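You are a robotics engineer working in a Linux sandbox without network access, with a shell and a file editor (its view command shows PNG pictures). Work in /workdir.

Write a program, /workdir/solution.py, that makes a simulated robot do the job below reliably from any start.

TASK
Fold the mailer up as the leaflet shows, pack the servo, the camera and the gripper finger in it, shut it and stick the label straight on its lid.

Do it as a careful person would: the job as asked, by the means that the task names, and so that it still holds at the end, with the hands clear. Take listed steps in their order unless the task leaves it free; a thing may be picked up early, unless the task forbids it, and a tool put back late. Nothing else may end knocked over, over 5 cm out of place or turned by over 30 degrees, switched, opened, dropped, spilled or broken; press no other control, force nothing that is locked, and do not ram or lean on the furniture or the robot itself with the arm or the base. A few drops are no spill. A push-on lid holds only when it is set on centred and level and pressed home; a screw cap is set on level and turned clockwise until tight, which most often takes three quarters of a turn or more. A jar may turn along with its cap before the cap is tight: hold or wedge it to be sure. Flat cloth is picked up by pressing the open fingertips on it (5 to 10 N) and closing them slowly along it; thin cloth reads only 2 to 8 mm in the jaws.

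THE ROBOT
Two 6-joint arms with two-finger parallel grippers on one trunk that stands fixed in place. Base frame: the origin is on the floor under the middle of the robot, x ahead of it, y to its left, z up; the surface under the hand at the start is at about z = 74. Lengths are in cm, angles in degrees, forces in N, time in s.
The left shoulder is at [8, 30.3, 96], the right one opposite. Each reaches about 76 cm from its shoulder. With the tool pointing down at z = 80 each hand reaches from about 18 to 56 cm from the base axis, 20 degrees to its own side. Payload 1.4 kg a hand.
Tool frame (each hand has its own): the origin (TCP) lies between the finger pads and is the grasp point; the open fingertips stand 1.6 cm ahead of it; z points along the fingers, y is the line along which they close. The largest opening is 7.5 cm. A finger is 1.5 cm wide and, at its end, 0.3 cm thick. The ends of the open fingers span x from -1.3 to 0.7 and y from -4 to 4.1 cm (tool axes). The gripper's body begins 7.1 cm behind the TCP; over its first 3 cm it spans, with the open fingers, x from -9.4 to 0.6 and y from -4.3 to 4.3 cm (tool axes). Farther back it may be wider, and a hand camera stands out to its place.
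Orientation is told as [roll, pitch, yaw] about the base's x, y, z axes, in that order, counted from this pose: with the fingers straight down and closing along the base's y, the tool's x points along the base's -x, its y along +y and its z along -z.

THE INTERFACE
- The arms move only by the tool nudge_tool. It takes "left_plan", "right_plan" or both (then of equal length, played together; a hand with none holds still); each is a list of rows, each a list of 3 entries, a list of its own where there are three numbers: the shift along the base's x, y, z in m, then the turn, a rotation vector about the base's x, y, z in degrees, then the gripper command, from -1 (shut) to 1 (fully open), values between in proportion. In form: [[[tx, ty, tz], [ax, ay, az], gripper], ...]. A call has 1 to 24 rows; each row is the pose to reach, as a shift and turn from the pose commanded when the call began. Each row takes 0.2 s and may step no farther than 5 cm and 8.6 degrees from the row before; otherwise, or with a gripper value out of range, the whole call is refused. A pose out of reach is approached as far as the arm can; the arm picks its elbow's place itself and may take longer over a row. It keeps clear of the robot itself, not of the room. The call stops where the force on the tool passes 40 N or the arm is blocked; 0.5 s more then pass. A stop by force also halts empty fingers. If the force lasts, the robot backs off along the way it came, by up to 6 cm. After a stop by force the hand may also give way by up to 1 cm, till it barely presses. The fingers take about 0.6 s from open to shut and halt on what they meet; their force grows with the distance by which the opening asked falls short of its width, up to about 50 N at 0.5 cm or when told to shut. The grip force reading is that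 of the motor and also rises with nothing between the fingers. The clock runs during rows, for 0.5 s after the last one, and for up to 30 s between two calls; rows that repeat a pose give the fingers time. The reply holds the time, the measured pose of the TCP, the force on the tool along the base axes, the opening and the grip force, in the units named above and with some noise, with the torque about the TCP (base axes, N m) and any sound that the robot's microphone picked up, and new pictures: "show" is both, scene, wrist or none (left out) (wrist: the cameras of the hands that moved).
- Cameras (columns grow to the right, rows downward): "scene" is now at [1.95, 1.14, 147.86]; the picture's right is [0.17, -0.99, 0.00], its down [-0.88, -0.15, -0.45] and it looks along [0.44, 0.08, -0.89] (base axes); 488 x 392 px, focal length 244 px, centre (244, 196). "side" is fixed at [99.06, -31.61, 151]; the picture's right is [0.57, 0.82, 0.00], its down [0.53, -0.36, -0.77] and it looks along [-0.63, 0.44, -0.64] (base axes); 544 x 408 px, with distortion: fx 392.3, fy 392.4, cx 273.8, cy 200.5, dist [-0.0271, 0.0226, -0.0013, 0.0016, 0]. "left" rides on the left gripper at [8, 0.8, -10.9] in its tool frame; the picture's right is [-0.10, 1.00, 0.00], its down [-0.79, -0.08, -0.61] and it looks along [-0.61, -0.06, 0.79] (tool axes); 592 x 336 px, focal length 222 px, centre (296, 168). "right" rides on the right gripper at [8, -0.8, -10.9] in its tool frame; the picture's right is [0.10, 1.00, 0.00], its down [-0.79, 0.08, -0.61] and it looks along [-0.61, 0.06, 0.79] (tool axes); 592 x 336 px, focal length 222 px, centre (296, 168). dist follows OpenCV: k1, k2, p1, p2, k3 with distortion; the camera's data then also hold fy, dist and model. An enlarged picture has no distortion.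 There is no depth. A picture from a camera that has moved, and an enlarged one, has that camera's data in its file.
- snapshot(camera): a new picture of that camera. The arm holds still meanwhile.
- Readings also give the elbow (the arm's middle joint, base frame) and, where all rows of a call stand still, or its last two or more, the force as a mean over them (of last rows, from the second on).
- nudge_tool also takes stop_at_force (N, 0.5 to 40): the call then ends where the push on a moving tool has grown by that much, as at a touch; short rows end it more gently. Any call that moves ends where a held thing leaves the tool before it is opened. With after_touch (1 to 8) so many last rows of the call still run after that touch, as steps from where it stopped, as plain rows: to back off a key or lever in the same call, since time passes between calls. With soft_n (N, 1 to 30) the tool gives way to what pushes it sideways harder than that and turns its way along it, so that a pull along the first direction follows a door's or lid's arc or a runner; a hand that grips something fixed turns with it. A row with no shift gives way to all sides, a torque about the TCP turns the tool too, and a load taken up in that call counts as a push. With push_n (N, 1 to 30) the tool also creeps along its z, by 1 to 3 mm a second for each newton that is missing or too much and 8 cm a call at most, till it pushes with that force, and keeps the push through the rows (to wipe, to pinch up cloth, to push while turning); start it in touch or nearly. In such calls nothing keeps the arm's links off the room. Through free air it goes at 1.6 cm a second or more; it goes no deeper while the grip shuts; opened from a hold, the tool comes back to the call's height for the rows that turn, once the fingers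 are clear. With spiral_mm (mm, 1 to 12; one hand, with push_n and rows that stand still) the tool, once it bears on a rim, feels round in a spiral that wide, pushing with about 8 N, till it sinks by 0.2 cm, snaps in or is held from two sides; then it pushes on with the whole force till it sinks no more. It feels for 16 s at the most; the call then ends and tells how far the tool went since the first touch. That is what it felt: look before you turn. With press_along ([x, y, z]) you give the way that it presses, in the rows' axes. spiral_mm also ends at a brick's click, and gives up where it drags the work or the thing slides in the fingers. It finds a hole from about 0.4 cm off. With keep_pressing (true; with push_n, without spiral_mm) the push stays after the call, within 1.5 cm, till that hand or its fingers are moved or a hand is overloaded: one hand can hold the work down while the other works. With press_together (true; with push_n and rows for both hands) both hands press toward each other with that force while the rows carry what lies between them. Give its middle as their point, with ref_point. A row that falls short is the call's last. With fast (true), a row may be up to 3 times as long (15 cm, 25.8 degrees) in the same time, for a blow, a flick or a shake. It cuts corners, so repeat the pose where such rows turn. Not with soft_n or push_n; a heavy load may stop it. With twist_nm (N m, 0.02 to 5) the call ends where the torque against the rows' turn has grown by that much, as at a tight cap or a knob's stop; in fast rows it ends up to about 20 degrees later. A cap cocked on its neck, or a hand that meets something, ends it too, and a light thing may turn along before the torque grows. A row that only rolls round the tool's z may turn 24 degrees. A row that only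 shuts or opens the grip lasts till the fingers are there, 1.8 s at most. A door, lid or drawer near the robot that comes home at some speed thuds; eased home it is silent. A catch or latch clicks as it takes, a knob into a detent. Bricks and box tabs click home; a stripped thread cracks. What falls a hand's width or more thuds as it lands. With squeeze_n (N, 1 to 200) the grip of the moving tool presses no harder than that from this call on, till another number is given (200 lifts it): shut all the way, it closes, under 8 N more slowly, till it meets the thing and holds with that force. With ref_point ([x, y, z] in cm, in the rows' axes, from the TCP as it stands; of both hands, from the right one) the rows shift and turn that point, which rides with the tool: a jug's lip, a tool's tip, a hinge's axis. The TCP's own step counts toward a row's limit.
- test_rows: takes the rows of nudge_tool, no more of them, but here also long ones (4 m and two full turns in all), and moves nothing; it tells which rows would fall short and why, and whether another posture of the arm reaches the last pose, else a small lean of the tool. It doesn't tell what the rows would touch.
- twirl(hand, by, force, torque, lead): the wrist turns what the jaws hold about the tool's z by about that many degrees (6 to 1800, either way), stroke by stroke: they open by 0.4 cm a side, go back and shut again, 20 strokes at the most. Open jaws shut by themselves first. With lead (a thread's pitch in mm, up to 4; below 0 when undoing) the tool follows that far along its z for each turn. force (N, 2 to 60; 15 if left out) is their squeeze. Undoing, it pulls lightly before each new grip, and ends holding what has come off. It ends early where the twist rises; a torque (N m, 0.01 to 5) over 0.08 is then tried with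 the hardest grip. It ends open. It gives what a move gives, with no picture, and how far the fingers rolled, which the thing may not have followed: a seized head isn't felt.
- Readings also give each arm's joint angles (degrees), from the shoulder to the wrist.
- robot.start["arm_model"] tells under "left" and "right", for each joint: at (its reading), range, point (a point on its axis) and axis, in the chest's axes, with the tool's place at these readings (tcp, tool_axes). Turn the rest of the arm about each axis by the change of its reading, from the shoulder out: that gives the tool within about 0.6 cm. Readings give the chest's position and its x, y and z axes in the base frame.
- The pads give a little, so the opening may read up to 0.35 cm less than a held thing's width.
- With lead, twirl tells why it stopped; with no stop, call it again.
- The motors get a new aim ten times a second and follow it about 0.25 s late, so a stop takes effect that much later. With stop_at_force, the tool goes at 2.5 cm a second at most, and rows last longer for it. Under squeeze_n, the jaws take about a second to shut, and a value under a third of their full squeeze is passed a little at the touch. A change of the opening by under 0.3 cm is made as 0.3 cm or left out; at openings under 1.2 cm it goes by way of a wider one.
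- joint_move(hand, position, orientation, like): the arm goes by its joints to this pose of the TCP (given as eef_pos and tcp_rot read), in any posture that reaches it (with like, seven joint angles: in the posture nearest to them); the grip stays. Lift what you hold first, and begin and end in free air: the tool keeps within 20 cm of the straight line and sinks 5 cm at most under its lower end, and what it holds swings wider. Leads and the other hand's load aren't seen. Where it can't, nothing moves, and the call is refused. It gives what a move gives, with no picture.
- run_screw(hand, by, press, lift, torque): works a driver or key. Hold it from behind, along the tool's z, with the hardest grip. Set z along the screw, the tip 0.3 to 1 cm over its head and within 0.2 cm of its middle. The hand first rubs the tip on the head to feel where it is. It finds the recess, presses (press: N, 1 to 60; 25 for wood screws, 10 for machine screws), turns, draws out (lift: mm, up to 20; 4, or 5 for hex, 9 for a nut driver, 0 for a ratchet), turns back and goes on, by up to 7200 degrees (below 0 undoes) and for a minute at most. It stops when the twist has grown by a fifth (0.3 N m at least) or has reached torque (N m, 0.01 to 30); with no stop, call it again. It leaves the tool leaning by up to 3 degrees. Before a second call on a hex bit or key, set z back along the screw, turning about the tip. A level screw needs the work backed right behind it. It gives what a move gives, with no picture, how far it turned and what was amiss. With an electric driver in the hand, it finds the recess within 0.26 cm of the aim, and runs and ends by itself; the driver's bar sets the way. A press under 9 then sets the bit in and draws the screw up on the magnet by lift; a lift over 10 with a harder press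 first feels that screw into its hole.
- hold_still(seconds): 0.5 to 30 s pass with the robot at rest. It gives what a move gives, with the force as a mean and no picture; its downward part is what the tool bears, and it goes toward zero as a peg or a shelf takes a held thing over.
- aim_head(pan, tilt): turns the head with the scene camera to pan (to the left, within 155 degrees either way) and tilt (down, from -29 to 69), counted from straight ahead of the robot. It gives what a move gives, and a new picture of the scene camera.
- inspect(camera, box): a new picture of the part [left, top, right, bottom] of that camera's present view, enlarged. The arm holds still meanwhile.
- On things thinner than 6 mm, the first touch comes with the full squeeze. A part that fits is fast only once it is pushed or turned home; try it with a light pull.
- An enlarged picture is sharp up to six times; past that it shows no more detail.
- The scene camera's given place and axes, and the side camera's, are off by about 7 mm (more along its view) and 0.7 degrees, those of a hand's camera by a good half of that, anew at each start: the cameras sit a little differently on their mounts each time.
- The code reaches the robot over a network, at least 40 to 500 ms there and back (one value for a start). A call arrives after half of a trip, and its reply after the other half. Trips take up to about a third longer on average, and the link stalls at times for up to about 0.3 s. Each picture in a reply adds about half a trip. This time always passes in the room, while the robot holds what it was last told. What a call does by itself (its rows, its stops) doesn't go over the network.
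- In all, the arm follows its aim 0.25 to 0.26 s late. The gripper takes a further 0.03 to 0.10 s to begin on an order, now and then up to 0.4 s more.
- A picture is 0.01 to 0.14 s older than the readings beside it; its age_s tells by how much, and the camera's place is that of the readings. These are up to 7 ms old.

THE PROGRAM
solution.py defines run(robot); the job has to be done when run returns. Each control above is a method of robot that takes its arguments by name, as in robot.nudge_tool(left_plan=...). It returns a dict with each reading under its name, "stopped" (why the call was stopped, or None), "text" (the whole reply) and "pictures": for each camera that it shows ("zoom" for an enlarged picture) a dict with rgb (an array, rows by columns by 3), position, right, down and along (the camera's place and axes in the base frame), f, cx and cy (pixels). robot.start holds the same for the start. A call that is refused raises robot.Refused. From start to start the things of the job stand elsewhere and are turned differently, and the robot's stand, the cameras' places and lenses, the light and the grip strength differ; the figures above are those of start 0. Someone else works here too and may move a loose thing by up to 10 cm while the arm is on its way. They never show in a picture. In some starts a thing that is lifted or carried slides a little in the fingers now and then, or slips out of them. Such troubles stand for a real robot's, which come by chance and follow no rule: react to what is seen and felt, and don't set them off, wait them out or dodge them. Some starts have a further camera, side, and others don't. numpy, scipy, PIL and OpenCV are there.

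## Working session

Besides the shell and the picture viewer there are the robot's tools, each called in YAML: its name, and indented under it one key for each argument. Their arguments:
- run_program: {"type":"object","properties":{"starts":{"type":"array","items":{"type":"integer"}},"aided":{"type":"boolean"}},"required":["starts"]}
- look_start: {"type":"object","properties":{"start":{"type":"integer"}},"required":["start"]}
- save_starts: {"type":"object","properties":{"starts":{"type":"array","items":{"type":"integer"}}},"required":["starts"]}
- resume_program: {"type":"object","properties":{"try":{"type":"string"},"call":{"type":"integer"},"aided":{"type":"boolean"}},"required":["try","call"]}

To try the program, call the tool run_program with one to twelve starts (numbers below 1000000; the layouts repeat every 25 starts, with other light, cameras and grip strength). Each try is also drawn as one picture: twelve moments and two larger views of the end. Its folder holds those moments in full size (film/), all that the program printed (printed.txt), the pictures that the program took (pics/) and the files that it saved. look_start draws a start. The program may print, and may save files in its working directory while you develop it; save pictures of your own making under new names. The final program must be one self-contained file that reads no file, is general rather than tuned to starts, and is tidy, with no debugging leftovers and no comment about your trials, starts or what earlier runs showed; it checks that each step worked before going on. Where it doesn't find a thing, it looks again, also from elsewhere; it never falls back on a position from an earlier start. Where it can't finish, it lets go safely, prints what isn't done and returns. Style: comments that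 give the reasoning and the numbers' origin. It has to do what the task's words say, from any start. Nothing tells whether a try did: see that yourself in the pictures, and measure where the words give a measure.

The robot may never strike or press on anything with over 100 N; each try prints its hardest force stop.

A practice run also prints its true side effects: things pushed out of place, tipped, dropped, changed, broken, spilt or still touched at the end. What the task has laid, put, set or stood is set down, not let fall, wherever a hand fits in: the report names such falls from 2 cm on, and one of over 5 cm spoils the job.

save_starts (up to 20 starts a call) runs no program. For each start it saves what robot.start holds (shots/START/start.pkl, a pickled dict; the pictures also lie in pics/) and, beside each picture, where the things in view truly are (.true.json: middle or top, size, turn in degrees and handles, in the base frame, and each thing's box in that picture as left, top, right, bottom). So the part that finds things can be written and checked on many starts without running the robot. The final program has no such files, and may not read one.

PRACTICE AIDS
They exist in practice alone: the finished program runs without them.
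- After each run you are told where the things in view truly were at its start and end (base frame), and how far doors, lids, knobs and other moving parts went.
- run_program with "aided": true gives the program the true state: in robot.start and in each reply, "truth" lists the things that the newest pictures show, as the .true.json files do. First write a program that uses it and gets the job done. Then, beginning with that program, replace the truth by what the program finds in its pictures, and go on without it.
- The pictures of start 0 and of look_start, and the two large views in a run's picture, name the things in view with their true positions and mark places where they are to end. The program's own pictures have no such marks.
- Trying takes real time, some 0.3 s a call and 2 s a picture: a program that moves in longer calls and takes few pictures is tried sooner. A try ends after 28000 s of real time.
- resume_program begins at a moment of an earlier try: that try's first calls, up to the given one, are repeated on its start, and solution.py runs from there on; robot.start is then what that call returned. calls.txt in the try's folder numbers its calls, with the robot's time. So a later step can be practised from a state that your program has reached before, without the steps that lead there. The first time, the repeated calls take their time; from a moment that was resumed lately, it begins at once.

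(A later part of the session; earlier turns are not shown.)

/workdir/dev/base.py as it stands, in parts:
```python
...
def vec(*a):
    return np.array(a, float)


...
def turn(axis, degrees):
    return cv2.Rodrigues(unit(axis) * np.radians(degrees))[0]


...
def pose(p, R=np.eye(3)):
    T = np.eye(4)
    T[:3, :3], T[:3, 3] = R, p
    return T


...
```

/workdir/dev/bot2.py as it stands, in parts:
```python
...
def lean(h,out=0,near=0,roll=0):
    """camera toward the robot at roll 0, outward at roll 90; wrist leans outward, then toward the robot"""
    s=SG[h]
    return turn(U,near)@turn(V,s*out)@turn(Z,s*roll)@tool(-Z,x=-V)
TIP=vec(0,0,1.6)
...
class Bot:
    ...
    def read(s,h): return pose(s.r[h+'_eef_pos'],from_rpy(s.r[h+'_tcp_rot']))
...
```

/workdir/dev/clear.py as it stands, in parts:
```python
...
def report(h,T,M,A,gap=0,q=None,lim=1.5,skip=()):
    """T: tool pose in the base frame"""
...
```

```bash
cd /workdir/dev && cat st.py
```

```text
def lift_sides(b,goal):
    gap=2; f=11
    def aim(h,u,z,F=(0,0),M=None):
        R=lean(h,out=8); return b.at([SG[h]*u,0,z],R,gap,[-SG[h]*F[0],0,F[1]],vec(0,SG[h]*np.sign(R[0,1])*gap/2,1.6),M)
    def both(pts,**k): b.go(**{h:[aim(h,*p) for p in pts] for h in HANDS},**k)
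    both([(25.2,12),(25.2,1.5)]); both([(25.2,0,(0,-2.5))],step=0.35); b.show('down')
    both([(23.9,0,(2,-2.5)),(23.6,0,(f,-2))],step=0.5,dF=1.5); b.show('push')
    def arc(an,f=f):
        T=min(3.5,an/8); return 17+6.6*cos(an),6.8*sin(an),(f*cos(an)+T*sin(an),-f*sin(an)+T*cos(an))
    both([arc(an) for an in (3,6,9,12,15,18,21)],step=0.5); b.show('arc21')
    b.M=goal; both([arc(21)],step=1,ang=2); b.show('carried')
    for a in ((24,27,30,34,38),(42,46,50),(55,60)):
        both([arc(an) for an in a],step=0.5); b.show(f'arc{a[-1]}')
    both([(21,5.6,(2,0)),(23,5),(25,6),(25,9)],step=1.); b.show('off')
def holder(b,h,u,v,f,out=25,near=0,roll=0,z=0.28):
    R=lean(h,out,near,roll)
    b.go(**{h:[b.at([u,v,9],R,0),b.at([u,v,z+1.2],R,0)]})
    b.go(**{h:[b.at([u,v,z],R,0,[0,0,-2]),b.at([u,v,z],R,0,[0,0,-f])]},step=0.5,dF=3); b.show('hold',[h])
def unhold(b,h,up=9):
    a=b.aim[h]
    b.go(**{h:[Aim(a.T,a.gap,(0,0,0),a.tip),Aim(pose([0,0,up])@a.T,a.gap,(0,0,0),a.tip)]},dF=4)
def back_ears(b):
    def aim(h,u,z,F=(0,0),gap=2,out=8):
        R=lean(h,out=out); return b.at([SG[h]*u,9,z],R,gap,[-SG[h]*F[0],0,F[1]],vec(0,SG[h]*np.sign(R[0,1])*gap/2,1.6))
    def both(pts,**k): b.go(**{h:[aim(h,*p) for p in pts] for h in HANDS},**k)
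    both([(17,12),(16.6,1.5)]); both([(16.6,0,(0,-2.5))],step=0.35); b.show('down')
    both([(15.3,0,(2,-2.5)),(15.1,0,(7.5,-2))],step=0.5,dF=1.5); b.show('push')
    def arc(a): return 9.49+5.6*cos(a),5.8*sin(a),(np.interp(a,[0,15,25,40,60],[7.5,7.5,5.5,3.5,2.5]),np.interp(a,[0,6,30],[-1,0.3,0.5]))
    for k in ((3,6,9,12,15,18,21),(25,30,35,40),(47,55,62)):
        both([arc(a) for a in k],step=0.5); b.expect(Lbe=k[-1],Rbe=k[-1]); b.show(f'arc{k[-1]}')
    both([(14.5,5,(0.5,0)),(17,4.5)],step=1.); b.expect(Lbe=28,Rbe=28); b.show('off')
    def P(a,F=0):
        return 9.49+4.3*cos(a)+0.5*sin(a),0.14+4.3*sin(a)-0.5*cos(a),(F*sin(a),F*cos(a)),0,np.interp(a,[45,110],[8,20])
    both([(16.5,4.5,(0,0),0),(16.3,1.2,(0,0),0)],step=1.5); b.show('beside')
    for k in (((14.6,1.5,(1,0.3),0),(13.3,2.4,(1.5,0.5),0),(11.8,3.6,(1.8,0.4),0),P(90,2)),(P(110,2.2),P(130,2.3),P(150,2.4)),(P(162,2.5),P(172,2.5))):
        both(k,step=1,hold=1); b.show('fold')
    both([P(a,F) for a,F in ((160,2),(140,1.3),(120,0.7),(100,0),(80,0))]+[(13,11,(0,0),0)],step=2); b.expect(Lbe=93,Rbe=93); b.show('off')
def front_wall(b,top=148):
    h='right'; u=2.2
    def E(v,z,F=(0,0),gap=2):
        R=lean(h,0,7,90); return b.at([u,v,z],R,gap,[0,*F],vec(0,-np.sign(R[1,1])*gap/2,1.6))
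    def P(al,F=0,r=5.6):
        n=vec(0,sin(al),cos(al))
        return b.at(vec(np.interp(al,[60,110],[u,4.5]),-6.15-r*cos(al),0.14+r*sin(al))-0.45*n,lean(h,np.interp(al,[60,110],[0,25]),np.interp(al,[60,150],[7,3]),90),0,F*n)
    H=b.aim['left']
    def go(pts,**k): b.go(right=pts,left=[Aim(H.T,0,H.F-0.8*a.F*vec(1,1,0)) for a in pts],**k)
    b.go(right=[E(-12,10),E(-14.2,5),E(-14.2,1.5)]); b.go(right=E(-14.2,0,(0,-2.5)),step=0.35); b.show('down')
    go([E(-13,0,(2,-2.5)),E(-12.8,0,(14,-2))],step=0.5,dF=1.5); b.show('push')
    def arc(a): return E(-6.15-6.65*cos(a),6.8*sin(a),(np.interp(a,[0,15,25,35,50],[14,14,11,8,6]),np.interp(a,[0,10,20,50],[-1,0.5,1,0.5])))
    for k in ((3,6,9,12),(15,18,21,25),(30,35,40,45,50)):
        go([arc(a) for a in k],step=0.5); b.expect(F=k[-1]); b.show(f'arc{k[-1]}')
    go([E(-12,4.5,(1,0)),E(-14,4.5)],step=1.5); b.go(right=[E(-13.6,4.5,gap=0),E(-13.5,0.7,gap=0)],step=1.5); b.expect(F=20); b.show('before',[h])
    b.go(right=[E(-12.6,0.9,(2.5,0.5),0),E(-11.7,2.5,(3,1.5),0),E(-10.4,3.8,(3,1.5),0)],step=1); b.show('lift',[h])
    for al in (65,90,115,135,top):
        b.go(right=P(al,np.interp(al,[65,135,150],[3.3,4.5,9])),step=1.5,hold=1); b.expect(F=al); b.show(f'fold{al}',[h])
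    b.go(right=[P(al,F) for al,F in ((135,3),(110,1.5),(85,0),(65,0))],step=2); b.expect(F=80); b.show('up',[h])
    b.go(right=b.at([8,-10,11],lean(h,20,5,90),0)); b.show('off',[h])
def wall_hold(b,h,F0=79,f=10,goal=None):
    s=SG[h]
    def pin(gap,r=5.3,F=0,back=0):
        R=lean(h,22,90-F0,90); return b.at(vec(s*6,-6.15-r*cos(F0),0.14+r*sin(F0))-back*R[:,2],R,gap,[0,0,-F],vec(0,0,0))
    b.go(**{h:[pin(4.5,back=6),pin(4.5)]}); b.show('astride',[h])
    b.go(**{h:pin(0)},hold=2)
    if goal is not None: b.M=goal; b.go(**{h:pin(0)},step=1,ang=2,hold=1)
    b.go(**{h:pin(0,F=f)},dF=3); b.show('hold',[h])
    def free():
        b.go(**{h:pin(0)},dF=4); b.go(**{h:pin(2.5)},hold=1); b.go(**{h:pin(2.5,back=6)}); b.show('free',[h])
    return free
def front_ear(b,h,e0,F0=79,top=168):
    s=SG[h]; name=h[0].upper()+'fe'
    W=b.M@about([0,-6.15,0.14],U,90-F0)
    def P(a,F=0,z=3.6,r=4.0,off=0.9):
        d=vec(s*cos(a),sin(a),0); n=vec(-s*sin(a),cos(a),0)
        R=lean(h,np.interp(a,[0,90,170],[32,30,20]),np.interp(a,[0,90,160],[0,-5,-10]),np.interp(a,[60,140],[90,0]))
        return b.at(vec(s*9.49,-6.15,z)+r*d-np.interp(a,[110,160],[off,off*0.9])*n,R,0,F*n,M=W)
    a=P(e0,off=2.2)
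    b.go(**{h:[Aim(pose(-7*a.T[:3,2])@a.T,0),a]}); b.show('behind',[h]); last=e0
    for a in (45,90,130,top):
        b.expect(**{name:a})
        b.go(**{h:[P(x,np.interp(x,[e0,e0+15,170],[0,1.5,2.5])) for x in np.arange(a,last,-12)[::-1]]},step=2); b.show(f'ear{a}',[h]); last=a
    b.go(**{h:[P(a,F) for a,F in ((165,2),(150,1.5),(135,1),(120,0.6),(105,0),(90,0))]},step=2); b.expect(**{name:92}); b.show('back',[h])
    a=P(90,off=1.4); b.go(**{h:[a,Aim(pose(-9*a.T[:3,2])@a.T,0)]}); b.show('off',[h])
def back_wall(b,mid=42,top=92):
    def pin(h,B,phi,gap,F=0,back=0):
        R=lean(h,0,phi-90); a=b.at(vec(SG[h]*9.45,9.5,4.3)-back*R[:,2],R,gap,tip=vec(0,0,0),M=b.M@about([0,6.15,0.14],U,B)); a.F=vec(0,0,-F); return a
    def take(h,B,phi):
        b.go(**{h:[pin(h,B,phi+8,3.5,back=5),pin(h,B,phi,3.5)]}); b.show('astride',[h])
        b.go(**{h:pin(h,B,phi,0)},hold=2); b.show('pinch',[h])
    take('right',0,90)
    b.go(right=[pin('right',B,90,0,4) for B in np.linspace(0,mid,6)[1:]],step=1.5); b.expect(B=mid); b.show('mid')
    take('left',mid,47)
    b.go(right=pin('right',mid,90,3),left=pin('left',mid,47,0,4),hold=1); b.go(right=[pin('right',mid,70,3.5,back=6),b.at([20,-3,14],lean('right',15,15),3.5)])
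    b.go(left=[pin('left',B,47,0,5) for B in np.linspace(mid,top,6)[1:]],step=1.5); b.expect(B=90); b.show('up')
    b.go(left=pin('left',top,47,0,12),dF=3); b.show('hold')
def side_wall(b,h,near=30,v=-1.5):
    s=SG[h]; k=h[0].upper()
    def pin(to,ab,gap,F=(0,0),back=0):
        r=3.9+back
        u,z=9.83+7.4*cos(to)+r*cos(ab),0.15+7.4*sin(to)+r*sin(ab)
        R=lean(h,90-ab); n=R[:,1]*np.sign(R[0,1]); R=turn(n,near)@R
        return b.at([s*u,v,z],R,gap,[-s*F[0],0,F[1]])
    b.go(**{h:[pin(0,65,5,back=7),pin(0,58,5,back=-0.8)]}); b.show('astride',[h])
    b.go(**{h:pin(0,62,0,back=-0.5)},hold=2); b.show('pinch',[h])
    for to,ab in ((20,70),(45,82),(62,92),(76,100)):
        b.go(**{h:pin(to,ab,0,(2.5*sin(to),2.5*cos(to)),-0.5)},step=1.5); b.expect(**{k+'o':to,k+'i':ab-to}); b.show(f'up{to}',[h])
    b.go(**{h:pin(48,85,0)},step=1.5); b.jaws(**{h:3}); b.go(**{h:pin(48,85,3,back=5)}); b.expect(**{k+'o':44,k+'i':38}); b.show('free',[h])
PALM=vec(0.6,0,-7.1)
def tuck(b,h,near=45,v=2.8):
    s=SG[h]; k=h[0].upper()
    def tips(I,O,F=(0,0),v=v,near=near):
        I,O=np.array(I),np.array(O); d=O-I; m=(I+O)/2
        R=lean(h,np.degrees(np.arctan2(-d[1],d[0]))); n=R[:,1]*np.sign(R[0,1]); R=turn(n,near)@R
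        return b.at([s*m[0],v,m[1]],R,min(7.5,np.hypot(*d)),[-s*F[0],0,F[1]])
    def go(tag,pts,**k): b.go(**{h:[tips(*p) for p in pts]},**k); b.show(tag,[h])
    go('behind',[((19.5,16),(22,15.5),(0,0),1,35),((19.5,8),(22,7.3))])
    go('push',[((15.5,8.3),(20.5,6),(0.5,0)),((12,9.1),(17.2,5.5),(1.3,0))],step=1.5); b.expect(**{k+'o':85,k+'i':40})
    go('push',[((9,9.4),(14.2,5.7),(2,-0.5))],step=1.5)
    go('push',[((6.8,9.2),(11.6,5.4),(2.5,-1))],step=1.5)
    for psi,O,F in ((160,(10.4,4.6),(3,-2)),(180,(10,4.2),(3,-3)),(200,(10,3.8),(3,-3)),(220,(10,3.3),(3,-3)),(240,(10,3),(2.5,-4)),(255,(10,2.8),(2,-4))):
        I=9.5+4.3*cos(psi)+0.2*sin(psi),6.9+4.3*sin(psi)-0.2*cos(psi)
        b.expect(**{k+'o':90,k+'t':(psi-90)/2,k+'i':(psi-90)/2})
        go(f'over{psi}',[(I,O,F)],step=1,hold=1)
    seat(b,h,v+(lean(h,0,near)@(PALM-TIP))[1]+0.6)
def seat(b,h,v0):
    s=SG[h]
    def P(z,gap,F,near=54): return b.at([s*9.5,v0,z],lean(h,0,near),gap,[-s*1,0,-F],PALM)
    b.go(**{h:P(7.3,1.7,10,52)},step=0.5,hold=1); b.show('palm',[h])
    b.heard=''
    for i in range(3):
        b.go(**{h:P(7.3,0,8)},hold=4,squeeze_n=7,dF=5); b.show('close',[h])
        for F in (22,30):
            b.go(**{h:P(7.1,0,F)},hold=5,dF=3); b.show(f'press{F}',[h])
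            if 'click' in b.heard: break
        b.go(**{h:P(7.1,1.5,30)},hold=8); b.show('loose',[h])
        if 'click' in b.heard: break
    b.go(**{h:P(7.5,2.5,0)},dF=5,squeeze_n=200); b.show('open',[h])
def grip_wall(b,h,f=10,v=-1):
    s=SG[h]
    def pin(gap,F=0,z=4.5): return b.at([s*9.5,v,z],lean(h,0,25),gap,[0,0,-F],vec(0,0,0))
    b.go(**{h:pin(2.5)}); b.go(**{h:pin(0)},hold=2); b.go(**{h:pin(0,f)},dF=3); b.show('grip',[h])
    def free():
        b.go(**{h:pin(0)},dF=4); b.go(**{h:pin(3)},hold=1); b.go(**{h:b.at([s*9.5,v-3,11],lean(h,0,25),3)}); b.show('free',[h])
    return free
def let_ear(b):
    h='left'; a=b.aim[h]
    b.go(left=Aim(a.T,0,(0,0,0),a.tip),dF=4); b.jaws(left=2.5,hold=1); b.show('let')
    b.go(left=[Aim(pose([0,0,6.5])@a.T,2.5),b.at([-20,-3,14],lean(h,15,25),3.5)]); b.show('away')
def lid_frame(b,phi): return b.M@about([0,6.15,6.95],U,phi)
def wing_pin(b,h,w,gap,back=0,F=0,phi=0,n=42):
    s=SG[h]; R=turn(Z,-s*w)@lean(h,n,0,90)
    a=b.at(vec(s*(8.72+4.4*cos(w)),6.15-4.4*sin(w),15.1)-back*R[:,2],R,gap,tip=vec(0,0,0),M=lid_frame(b,phi)); a.F=vec(0,0,-F); return a
def wings(b,goal,top=94,end=38):
    def both(pts,**k): b.go(**{h:[wing_pin(b,h,*p) for p in pts] for h in HANDS},**k)
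    both([(0,3.5,7),(0,3.5)]); b.show('astride')
    both([(0,0)],hold=2); b.show('pinch')
    M0=b.M
    for w in (35,70,top):
        b.M=between(M0,goal,w/top)
        both([(w,0,0,1)],step=1.5); b.expect(Lw=w,Rw=w); b.show(f'wing{w}')
    for k in ((5,10,15),(20,25),(30,),(34,end)):
        both([(top,0,0,2.5,phi) for phi in k],step=1.5); b.expect(lid=k[-1]); b.show(f'lid{k[-1]}')
def crease(phi): return vec(0,6.15-11.94*sin(phi),6.95+11.94*cos(phi))
def flap_pin(b,phi,t,gap,back=0,F=0,u=2):
    R=lean('right',25,t,90)
    return b.at(crease(phi)+vec(u,-4.3*sin(t),4.3*cos(t))-back*R[:,2],R,gap,[0,F/4,-F],vec(0,0,0))
def backstop(b,F=0,off=0,z=5,u=0):
    return b.at([u,6.65+off,z],lean('left',35,-10,90),0,[0,-F,0])
def flap(b,phi=38,top=80,low=54):
    h='right'
    b.go(right=wing_pin(b,h,91,0,0,0,phi),left=wing_pin(b,'left',93,0,0,5,phi))
    b.go(right=wing_pin(b,h,90,1.5,0,0,phi),hold=1)
    b.go(right=wing_pin(b,h,90,1.5,3.3,0,phi,34)); b.show('free')
    b.go(right=[b.at([14,-8,14],lean(h,25,50,20),4),b.at([15,-10,22],lean(h,25,phi,80),4),flap_pin(b,phi,phi,4,5.5,u=5),flap_pin(b,phi,phi,4,u=5)]); b.show('astride')
    b.go(right=flap_pin(b,phi,phi,0,u=5),hold=2); b.show('pinch')
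    b.go(right=flap_pin(b,phi,phi,0,0,3,u=5),left=wing_pin(b,'left',91,0,0,0,phi))
    b.go(left=wing_pin(b,'left',90,1.5,0,0,phi),hold=1)
    b.go(left=wing_pin(b,'left',90,1.5,3.3,0,phi,34)); b.show('free')
    b.go(left=[b.at([-16,-7,14],lean('left',25,45,25),0),b.at([-15,7,12],lean('left',35,0,80),0),backstop(b,0,2,9),backstop(b,0,0.3)]); b.show('behind')
    for t in (52,66,top):
        b.go(right=[flap_pin(b,phi-2,x,0,0,2,u=5) for x in np.linspace(t-9,t,3)],step=1.5); b.expect(tuck=t-phi); b.show(f'flap{t}')
    for p in (46,low):
        b.go(right=flap_pin(b,p,top-3,0,0,2.5,u=5),step=1); b.expect(lid=p,tuck=top-3-p); b.show(f'lid{p}')
    b.go(right=flap_pin(b,low,top-4,2.5,u=5),hold=1); b.show('open'); b.go(right=flap_pin(b,low,top-10,2.5,4.5,u=5)); b.show('free')
def astride(b,phi,t,a=3.2,r=4.2,F=(0,0),near=None,u=1):
    th=phi+t; C=crease(phi)
    A=C+r*vec(0,-sin(th),cos(th))+0.2*vec(0,cos(th),sin(th)); B=C+a*vec(0,sin(phi),-cos(phi))+0.2*vec(0,cos(phi),sin(phi))
    d=B-A; gap=np.linalg.norm(d); n=max(8,np.degrees(np.arctan2(d[2],d[1])))
    return b.at(A+vec(u,gap/2*cos(n),gap/2*sin(n)),lean('right',20,n,90),min(gap,7.5),[0,F[0],-F[1]])
def shut(b,phi=52):
    a=astride(b,phi,20)
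    b.go(right=[b.at([4,-11,21],lean('right',22,45,90),6),Aim(pose([0,0,4])@a.T,a.gap)]); b.show('over')
    for t,F in ((35,(0,2)),(55,(1.5,5)),(75,(3.5,5)),(95,(4,4)),(110,(4,3)),(122,(4,3))):
        b.go(right=[astride(b,phi,x,F=F) for x in (t-8,t)],left=backstop(b,max(0,F[0]-1.5)),step=1); b.expect(tuck=t); b.show(f'tuck{t}')
    for ph,t,r in ((58,122,4),(64,120,3.7),(70,114,3)):
        b.go(right=astride(b,ph,t,r=r,F=(3,5)),step=0.7); b.expect(lid=ph,tuck=t); b.show(f'lid{ph}')
    def top(ph,F,off=0,gap=5,n=30):
        R=lean('right',20,n,90)
        return b.at(crease(ph)+2.5*vec(0,sin(ph),-cos(ph))+vec(1,0,0.3+off),R,gap,[0,0,-F],vec(0,np.sign(R[1,1])*gap/2,1.6))
    b.go(right=top(71,4,n=20),left=backstop(b,0,1),step=1); b.show('let')
    for ph,F in ((80,6),(88,8),(90,14),(90,20)):
        b.go(right=top(ph,F,n=10),step=0.7,hold=1); b.expect(lid=ph,tuck=180-ph); b.show(f'shut{ph}')
    b.go(right=[top(90,0,n=10),top(90,0,5,n=10)],left=backstop(b,0,3,10),dF=5); b.show('up')
```

```bash
cd /workdir/dev && cat base.py model.py dry.py clear.py | head -330; ls
```

```text
import numpy as np
import cv2
from scipy.spatial.transform import Rotation
from scipy.optimize import least_squares

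HANDS = ('left', 'right')
DOWN = np.diag([-1.0, 1.0, -1.0])


def vec(*a):
    return np.array(a, float)


def unit(v):
    v = np.asarray(v, float)
    return v / np.linalg.norm(v)


def turn(axis, degrees):
    return cv2.Rodrigues(unit(axis) * np.radians(degrees))[0]


def rotvec(R):
    return np.degrees(Rotation.from_matrix(R).as_rotvec())


def from_rotvec(v):
    return cv2.Rodrigues(np.radians(np.asarray(v, float)))[0]


def from_rpy(rpy):
    return Rotation.from_euler('xyz', rpy, degrees=True).as_matrix() @ DOWN


def to_rpy(R):
    return Rotation.from_matrix(R @ DOWN).as_euler('xyz', degrees=True)


def pose(p, R=np.eye(3)):
    T = np.eye(4)
    T[:3, :3], T[:3, 3] = R, p
    return T


def inv(T):
    return pose(-T[:3, :3].T @ T[:3, 3], T[:3, :3].T)


def apply(T, p):
    return np.asarray(p, float) @ T[:3, :3].T + T[:3, 3]


def between(A, B, s):
    return pose(A[:3, 3] + s * (B[:3, 3] - A[:3, 3]),
                from_rotvec(s * rotvec(B[:3, :3] @ A[:3, :3].T)) @ A[:3, :3])


class Chain:
    """The six turning joints of one arm, from robot.start['arm_model']."""

    def __init__(self, model, chest):
        use = [0, 1, 3, 4, 5, 6]
        self.at = np.array(model['at'])[use]
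        self.range = np.array(model['range'])[use]
        self.point = np.array(model['point'])[use] + chest
        self.axis = np.array([unit(model['axis'][i]) for i in use])
        u, _, vt = np.linalg.svd(np.array(model['tool_axes']).T)
        self.tool = pose(np.array(model['tcp']) + chest, u @ vt)

    def forward(self, q):
        T = np.eye(4)
        points, axes = np.empty((6, 3)), np.empty((6, 3))
        for i in range(6):
            points[i], axes[i] = apply(T, self.point[i]), T[:3, :3] @ self.axis[i]
            R = cv2.Rodrigues(self.axis[i] * np.radians(q[i] - self.at[i]))[0]
            T = T @ pose(self.point[i] - R @ self.point[i], R)
        return T @ self.tool, points, axes

    def solve(self, T, q, rounds=40):
        q = np.array(q, float)
        for _ in range(rounds):
            now, points, axes = self.forward(q)
            e = np.r_[T[:3, 3] - now[:3, 3], 15 * cv2.Rodrigues(T[:3, :3] @ now[:3, :3].T)[0].ravel()]
            if np.linalg.norm(e) < 0.005:
                break
            J = np.c_[np.cross(axes, now[:3, 3] - points), 15 * axes].T
            step = np.degrees(np.linalg.solve(J.T @ J + 0.5 * np.eye(6), J.T @ e))
            q = np.clip(q + step * min(1, 25 / np.abs(step).max()), *self.range.T)
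        return q, np.linalg.norm(e)
def about(p,axis,deg):
    return pose(p)@pose([0,0,0],turn(axis,deg))@pose(-np.array(p,float))
def panels():
    def rect(u0,u1,v0,v1): return [(u0,v0),(u1,v0),(u1,v1),(u0,v1)]
    P={'floor':(None,None,None,rect(-9.83,9.83,-6.15,6.15)),
       'F':('floor',(0,-6.15),(-1,0),[(-9.49,-12.97),(-1.1,-12.97),(-0.78,-12.2),(0,-11.87),(0.78,-12.2),(1.1,-12.97),(9.49,-12.97),(9.49,-6.15),(-9.49,-6.15)]),
       'B':('floor',(0,6.15),(1,0),rect(-9.49,9.49,6.15,12.95)),
       'lid':('B',(0,12.95),(1,0),rect(-8.72,8.72,12.95,24.89)),
       'tuck':('lid',(0,24.89),(1,0),[(-8.22,24.89),(8.22,24.89),(8.22,28.8),(7.92,29.93),(7.1,30.75),(6,31.05),(-6,31.05),(-7.1,30.75),(-7.92,29.93),(-8.22,28.8)])}
    ear=[(9.49,6.45),(14.9,6.45),(15.28,6.85),(15.28,11.17),(12.75,12.52),(9.49,12.78)]
    wing=[(8.72,13.2),(10,13.45),(11.3,14.15),(12.4,15.05),(13.6,16.6),(14.6,18.2),(14.6,22.15),(8.72,24.2)]
    inner=[(17.31,-5.9),(24,-5.55),(24,-4.4),(24.25,-4.2),(24.25,-2.2),(24,-2),(24,2),(24.25,2.2),(24.25,4.2),(24,4.4),(24,5.55),(17.31,5.9)]
    for k,s in (('L',-1),('R',1)):
        for n,par,u,poly in (('fe','F',9.49,[(a,-c) for a,c in ear[::-1]]),('be','B',9.49,ear),('w','lid',8.72,wing),('o','floor',9.83,rect(9.83,16.64,-6.28,6.28)),('t',k+'o',16.64,rect(16.64,17.31,-5.9,5.9)),('i',k+'t',17.31,inner)):
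            P[k+n]=(par,(s*u,0),(0,-s),[(s*a,c) for a,c in poly[::s]])
    return {k:(p,h,a,np.array(poly,float)) for k,(p,h,a,poly) in P.items()}
PANELS=panels()
def frames(A):
    T={}
    for k,(par,h,a,_) in PANELS.items():
        T[k]=np.eye(4) if par is None else T[par]@about([*h,0.14],[*a,0],A.get(k,0))
    return T
import sys,pickle,os,runpy,numpy as np
sys.path.insert(0,'/workdir/dev')
from base import *
import hand
np.set_printoptions(legacy='1.25')
class Fake:
    class Refused(Exception): pass
    def __init__(s,n):
        s.start=pickle.load(open(f'/workdir/shots/{n}/start.pkl','rb')); s.r=dict(s.start); s.r['text']=''
        s.ch={h:Chain(s.start['arm_model'][h],np.array(s.start['chest position'])) for h in HANDS}
        s.T={h:pose(s.r[h+'_eef_pos'],from_rpy(s.r[h+'_tcp_rot'])) for h in HANDS}
        s.q={h:np.array(s.r[h+'_joint angles'])[[0,1,3,4,5,6]] for h in HANDS}
    def nudge_tool(s,left_plan=None,right_plan=None,**k):
        s.r=dict(s.r)
        for h,pl in (('left',left_plan),('right',right_plan)):
            if pl is None: continue
            T0=s.T[h]
            for i,(d,a,g) in enumerate(pl):
                T=pose(T0[:3,3]+100*np.array(d),from_rotvec(a)@T0[:3,:3]); q,e=s.ch[h].solve(T,s.q[h])
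                if e>0.1: print('ROW SHORT',h,i,T[:3,3].round(1),q.round(0),e)
                s.T[h],s.q[h]=T,q
            s.r[h+'_eef_pos']=T[:3,3].tolist(); s.r[h+'_tcp_rot']=to_rpy(T[:3,:3]).tolist(); s.r[h+'_joint angles']=np.insert(q,2,0).tolist(); s.r[h+'_finger_gap']=3.75*(g+1)
        s.n=getattr(s,'cnt',0) if False else s.__dict__.get('n',0)+1
        A={h:hand.arm(h,s.q[h],s.r[h+'_finger_gap']) for h in HANDS}; d=hand.dist(A['left'],A['right'])
        if d[0]<3: print('NEAR',s.n,d)
        s.r['t']+=0.5+0.2*len(left_plan or right_plan)
        return s.r
    def __getattr__(s,n):
        def f(**k):
            r=dict(s.r); r['pictures']=dict(s.start['pictures'],zoom=s.start['pictures']['scene']); return r
        return f
os.makedirs('/tmp/dry',exist_ok=True); os.chdir('/tmp/dry')
R=Fake(int(sys.argv[1])); runpy.run_path('/workdir/solution.py')['run'](R); print('dry ok',R.r['t'])
exec(open('/workdir/dev/base.py').read()); exec(open('/workdir/dev/model.py').read())
import hand
from scipy.spatial import cKDTree
def cloud(A):
    o={}
    for k,T in frames(A).items():
        poly=PANELS[k][3]; lo,hi=poly.min(0),poly.max(0)
        g=np.stack(np.meshgrid(np.linspace(lo[0],hi[0],int((hi[0]-lo[0])/0.3)+2),np.linspace(lo[1],hi[1],int((hi[1]-lo[1])/0.3)+2)),-1).reshape(-1,2)
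        c=poly.astype(np.float32)
        g=np.array([p for p in g if cv2.pointPolygonTest(c,tuple(map(float,p)),True)>-0.02])
        o[k]=apply(T,np.c_[g,np.full(len(g),0.14)])
    return o
def report(h,T,M,A,gap=0,q=None,lim=1.5,skip=()):
    """T: tool pose in the base frame"""
    q0=hand.CH[h].at.copy() if q is None else q
    T0=hand.CH[h].forward(q0)[0]; q=q0
    for t in np.linspace(0.1,1,10): q,e=hand.CH[h].solve(between(T0,T,t),q)
    parts=hand.arm(h,q,gap); o=[]
    if e>0.1: o.append(f'UNREACH {e:.1f}')
    C=cloud(A)
    for kp,p in parts.items():
        pm=apply(inv(M),p)
        if kp in ('fa','fb'): pm=pm[np.linalg.norm(p-apply(T,[0,0,1.6]),axis=1)>2.0+gap/2]
        for kc,c in C.items():
            if kc in skip: continue
            d=cKDTree(c).query(pm)[0].min()
            if d<lim: o.append(f'{kp}-{kc} {d:.1f}')
        if pm[:,2].min()<lim: o.append(f'{kp}-table {pm[:,2].min():.1f}')
        db=np.hypot(np.maximum(p[:,0]-15,0),np.maximum(p[:,2]-89.5,0)).min()
        if db<1 and kp not in('upper','fore'): o.append(f'{kp}-beam {db:.1f}')
    return q,parts,o
a1.py
a2.py
base.py
bot0.py
bot1.py
bot2.py
cal9.pkl
clear.py
coll.pkl
dry.py
dry2.py
e1.py
e10.py
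e11.py
e12.py
e13.py
e14.py
e15.py
e16.py
e17.py
e18.py
e19.py
e2.py
e20.py
e3.py
e4.py
e5.py
e6.py
e7.py
e8.py
e9.py
fit0.py
hand.py
kin.py
last.sh
leaf.png
ls_truth.py
mk.sh
model.py
r.py
s1.py
sheet_a.png
sheet_b.png
st.py
st_old1.py
t.png
top.py
vis.py
```

View /workdir/dev/leaf.png

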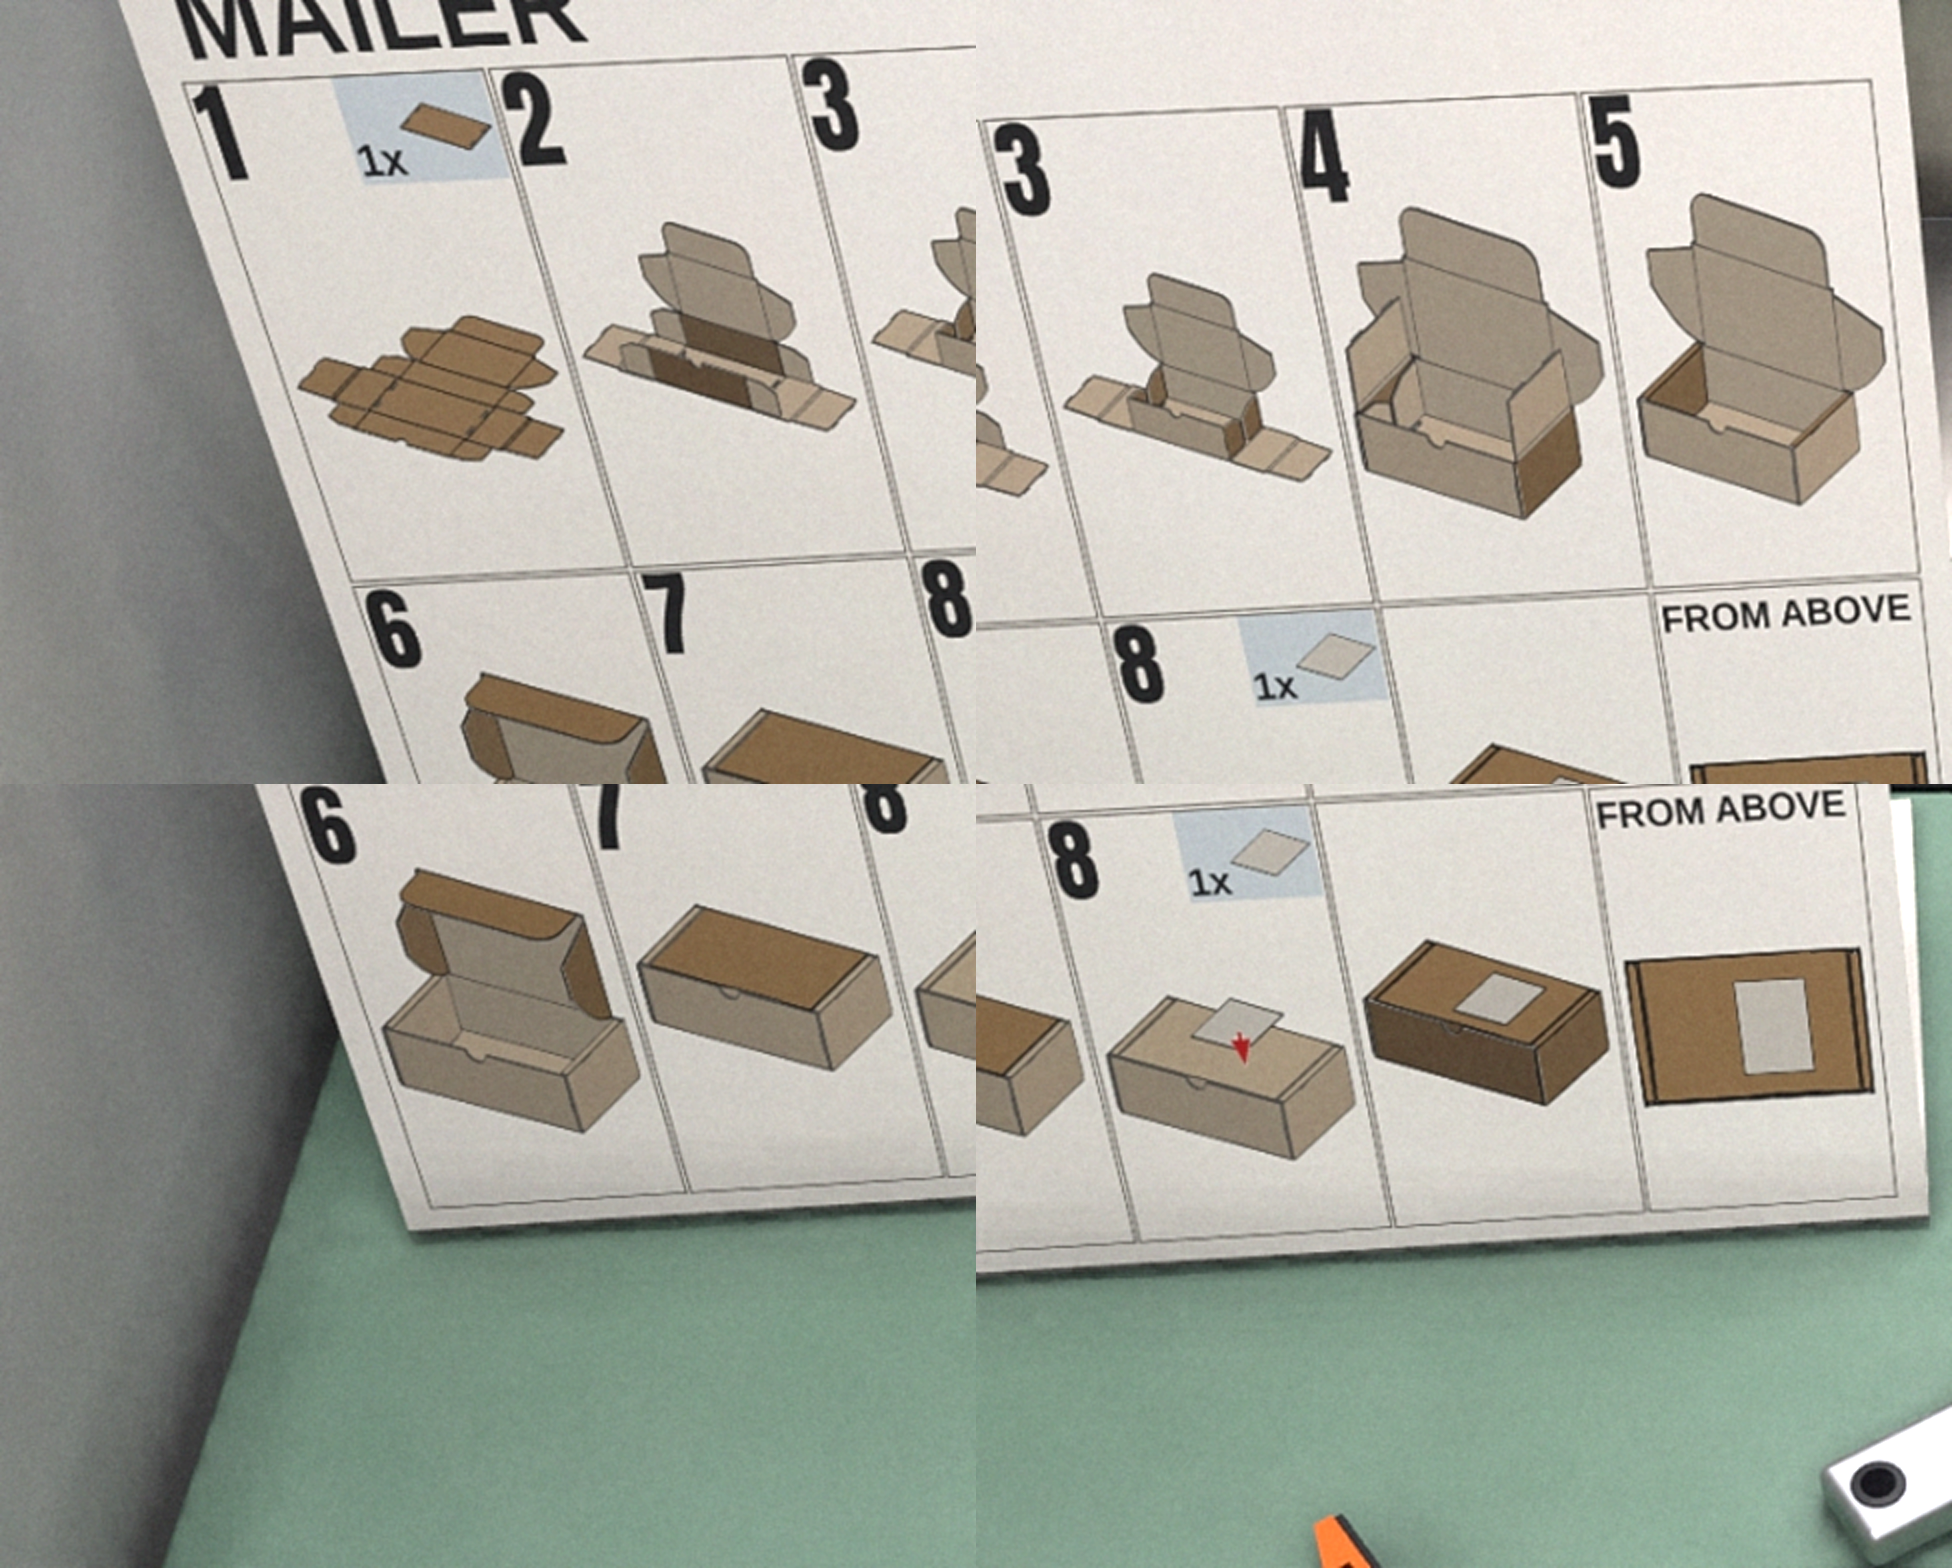

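```bash
cd /workdir/dev && cat > /tmp/reach.py <<'EOF'
import os,sys
sys.path.insert(0,'/workdir/dev'); os.chdir('/tmp')
exec(open('/workdir/dev/base.py').read()); exec(open('/workdir/dev/model.py').read()); exec(open('/workdir/dev/bot2.py').read())
import clear,hand
for x0 in (44,41):
  M=pose([x0,0,74],turn(Z,-90))
  for out,near,roll in ((35,-10,90),(45,-5,90),(45,0,90),(55,0,90),(50,-10,90),(55,-5,90),(45,-5,60),(55,0,45)):
    for u in (0,-3):
      for off,z in ((0,5),(2,9)):
        R=lean('left',out,near,roll); T=M@pose(vec(u,6.65+off,z)-R@TIP,R)
        q,P,o=clear.report('left',T,M,dict(F=90,B=90,Lo=90,Ro=90,Lt=90,Rt=90,Li=90,Ri=90,lid=38,Lw=90,Rw=90,Lfe=90,Rfe=90,Lbe=90,Rbe=90),0,lim=0.8)
        print(x0,out,near,roll,u,off,q.round(0),o)
EOF
python3 /tmp/reach.py
```

```text
44 35 -10 90 0 0 [ 26.  69.  39.  63.  55. -58.] ['fa-B 0.7', 'fb-B 0.1', 'fb-lid 0.1']
44 35 -10 90 0 2 [ 25.  81.   7.  83.  55. -59.] ['UNREACH 1.4']
44 35 -10 90 -3 0 [ 23.  65.  47.  61.  54. -62.] ['fa-B 0.7', 'fb-B 0.1', 'fb-lid 0.1']
44 35 -10 90 -3 2 [ 22.  76.  16.  81.  54. -62.] ['UNREACH 0.2']
44 45 -5 90 0 0 [ 24.  57.  66.  39.  48. -57.] ['fa-B 0.6', 'fa-lid 0.7', 'fb-B 0.1', 'fb-lid 0.1', 'body-lid 0.1']
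44 45 -5 90 0 2 [ 23.  60.  51.  52.  47. -58.] []
44 45 -5 90 -3 0 [ 21.  55.  70.  40.  47. -61.] ['fa-B 0.6', 'fa-lid 0.7', 'fb-B 0.1', 'fb-lid 0.1', 'body-lid 0.5', 'body-Lw 0.5']
44 45 -5 90 -3 2 [ 20.  58.  56.  53.  47. -62.] []
44 45 0 90 0 0 [ 24.  53.  75.  30.  50. -57.] ['fa-B 0.5', 'fa-lid 0.5', 'fb-B 0.1', 'fb-lid 0.1', 'body-lid 0.1', 'body-Lw 0.6']
44 45 0 90 0 2 [ 23.  54.  62.  42.  50. -58.] []
44 45 0 90 -3 0 [ 21.  51.  78.  31.  49. -61.] ['fa-B 0.5', 'fa-lid 0.5', 'fb-B 0.1', 'fb-lid 0.1', 'body-lid 0.2', 'body-Lw 0.2']
44 45 0 90 -3 2 [ 20.  52.  66.  43.  48. -62.] []
44 55 0 90 0 0 [ 21.  52.  82.  18.  40. -56.] ['fa-B 0.5', 'fa-lid 0.5', 'fb-B 0.1', 'fb-lid 0.1', 'body-lid 0.1', 'body-Lw 0.0']
44 55 0 90 0 2 [ 21.  52.  72.  30.  40. -57.] []
44 55 0 90 -3 0 [ 18.  50.  84.  21.  39. -60.] ['fa-B 0.5', 'fa-lid 0.5', 'fb-B 0.1', 'fb-lid 0.1', 'fb-Lw 0.1', 'body-lid 0.1', 'body-Lw 0.1']
44 55 0 90 -3 2 [ 17.  50.  74.  32.  39. -61.] []
44 50 -10 90 0 0 [ 22.  60.  62.  42.  41. -56.] ['fa-B 0.6', 'fb-B 0.1', 'fb-lid 0.1', 'body-lid 0.2']
44 50 -10 90 0 2 [ 21.  64.  46.  55.  41. -57.] []
44 50 -10 90 -3 0 [ 19.  59.  65.  44.  40. -61.] ['fa-B 0.6', 'fb-B 0.1', 'fb-lid 0.1']
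44 50 -10 90 -3 2 [ 18.  62.  50.  57.  40. -62.] []
44 55 -5 90 0 0 [ 21.  55.  75.  26.  38. -55.] ['fa-B 0.6', 'fa-lid 0.7', 'fb-B 0.1', 'fb-lid 0.1', 'body-lid 0.1', 'body-Lw 0.0']
44 55 -5 90 0 2 [ 20.  56.  64.  38.  38. -56.] []
44 55 -5 90 -3 0 [ 18.  54.  78.  29.  37. -60.] ['fa-B 0.6', 'fa-lid 0.7', 'fb-B 0.1', 'fb-lid 0.1', 'fb-Lw 0.3', 'body-lid 0.6', 'body-Lw 0.6']
44 55 -5 90 -3 2 [ 17.  55.  66.  41.  37. -61.] []
44 45 -5 60 0 0 [ 22.  63.  55.  45.  47. -29.] ['fa-B 0.3', 'fa-lid 0.4', 'fb-B 0.1', 'fb-lid 0.1']
44 45 -5 60 0 2 [ 22.  69.  35.  60.  47. -30.] []
44 45 -5 60 -3 0 [ 19.  61.  60.  46.  47. -33.] ['fa-B 0.3', 'fa-lid 0.4', 'fb-B 0.1', 'fb-lid 0.2']
44 45 -5 60 -3 2 [ 19.  65.  42.  60.  46. -34.] []
44 55 0 45 0 0 [ 19.  59.  70.  25.  39. -13.] ['fa-B 0.0', 'fa-lid 0.1', 'fb-B 0.0', 'fb-lid 0.1']
44 55 0 45 0 2 [ 19.  61.  58.  37.  39. -14.] []
44 55 0 45 -3 0 [ 16.  58.  72.  28.  38. -18.] ['fa-B 0.0', 'fa-lid 0.1', 'fb-B 0.0', 'fb-lid 0.1']
44 55 0 45 -3 2 [ 16.  59.  60.  40.  38. -19.] []
41 35 -10 90 0 0 [ 27.  59.  59.  52.  55. -56.] ['fa-B 0.7', 'fb-B 0.1', 'fb-lid 0.1']
41 35 -10 90 0 2 [ 26.  64.  40.  67.  55. -58.] []
41 35 -10 90 -3 0 [ 24.  56.  65.  52.  54. -60.] ['fa-B 0.7', 'fb-B 0.1', 'fb-lid 0.1']
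41 35 -10 90 -3 2 [ 23.  60.  48.  65.  54. -61.] []
41 45 -5 90 0 0 [ 25.  50.  79.  31.  48. -55.] ['fa-B 0.6', 'fa-lid 0.7', 'fb-B 0.1', 'fb-lid 0.1', 'body-lid 0.1']
41 45 -5 90 0 2 [ 24.  51.  67.  43.  48. -57.] []
41 45 -5 90 -3 0 [ 22.  48.  82.  33.  47. -60.] ['fa-B 0.6', 'fa-lid 0.7', 'fb-B 0.1', 'fb-lid 0.1', 'body-lid 0.5', 'body-Lw 0.5']
41 45 -5 90 -3 2 [ 21.  49.  71.  44.  47. -61.] []
41 45 0 90 0 0 [ 26.  47.  86.  24.  50. -56.] ['fa-B 0.5', 'fa-lid 0.5', 'fb-B 0.1', 'fb-lid 0.1', 'body-lid 0.1', 'body-Lw 0.6']
41 45 0 90 0 2 [ 25.  47.  76.  35.  50. -57.] []
41 45 0 90 -3 0 [ 22.  45.  89.  25.  49. -60.] ['fa-B 0.5', 'fa-lid 0.5', 'fb-B 0.1', 'fb-lid 0.1', 'body-lid 0.2', 'body-Lw 0.2']
41 45 0 90 -3 2 [ 22.  45.  79.  36.  49. -61.] []
41 55 0 90 0 0 [ 23.  46.  93.  12.  41. -54.] ['fa-B 0.5', 'fa-lid 0.5', 'fb-B 0.1', 'fb-lid 0.1', 'body-lid 0.1', 'body-Lw 0.0']
41 55 0 90 0 2 [ 22.  45.  84.  22.  41. -55.] []
41 55 0 90 -3 0 [ 19.  45.  95.  15.  39. -59.] ['fa-B 0.5', 'fa-lid 0.5', 'fb-B 0.1', 'fb-lid 0.1', 'fb-Lw 0.1', 'body-lid 0.1', 'body-Lw 0.1']
41 55 0 90 -3 2 [ 18.  44.  86.  26.  39. -60.] []
41 50 -10 90 0 0 [ 23.  53.  76.  33.  42. -54.] ['fa-B 0.6', 'fb-B 0.1', 'fb-lid 0.1', 'body-lid 0.2']
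41 50 -10 90 0 2 [ 22.  54.  64.  45.  41. -56.] []
41 50 -10 90 -3 0 [ 20.  52.  79.  36.  41. -59.] ['fa-B 0.6', 'fb-B 0.1', 'fb-lid 0.1']
41 50 -10 90 -3 2 [ 19.  53.  67.  48.  40. -61.] []
41 55 -5 90 0 0 [ 22.  49.  87.  19.  39. -53.] ['fa-B 0.6', 'fa-lid 0.7', 'fb-B 0.1', 'fb-lid 0.1', 'body-lid 0.1', 'body-Lw 0.0']
41 55 -5 90 0 2 [ 21.  49.  77.  30.  39. -54.] []
41 55 -5 90 -3 0 [ 19.  48.  89.  22.  38. -58.] ['fa-B 0.6', 'fa-lid 0.7', 'fb-B 0.1', 'fb-lid 0.1', 'fb-Lw 0.3', 'body-lid 0.6', 'body-Lw 0.6']
41 55 -5 90 -3 2 [ 18.  47.  79.  33.  37. -60.] []
41 45 -5 60 0 0 [ 24.  55.  71.  36.  48. -27.] ['fa-B 0.3', 'fa-lid 0.4', 'fb-B 0.1', 'fb-lid 0.1']
41 45 -5 60 0 2 [ 23.  57.  58.  48.  47. -28.] []
41 45 -5 60 -3 0 [ 20.  53.  74.  37.  47. -32.] ['fa-B 0.3', 'fa-lid 0.4', 'fb-B 0.1', 'fb-lid 0.2']
41 45 -5 60 -3 2 [ 20.  55.  61.  49.  47. -33.] []
41 55 0 45 0 0 [ 21.  53.  83.  18.  40. -12.] ['fa-B 0.0', 'fa-lid 0.1', 'fb-B 0.0', 'fb-lid 0.1']
41 55 0 45 0 2 [ 20.  53.  73.  29.  40. -13.] []
41 55 0 45 -3 0 [ 17.  52.  85.  21.  39. -17.] ['fa-B 0.0', 'fa-lid 0.1', 'fb-B 0.0', 'fb-lid 0.1']
41 55 0 45 -3 2 [ 16.  51.  75.  32.  38. -18.] []
```

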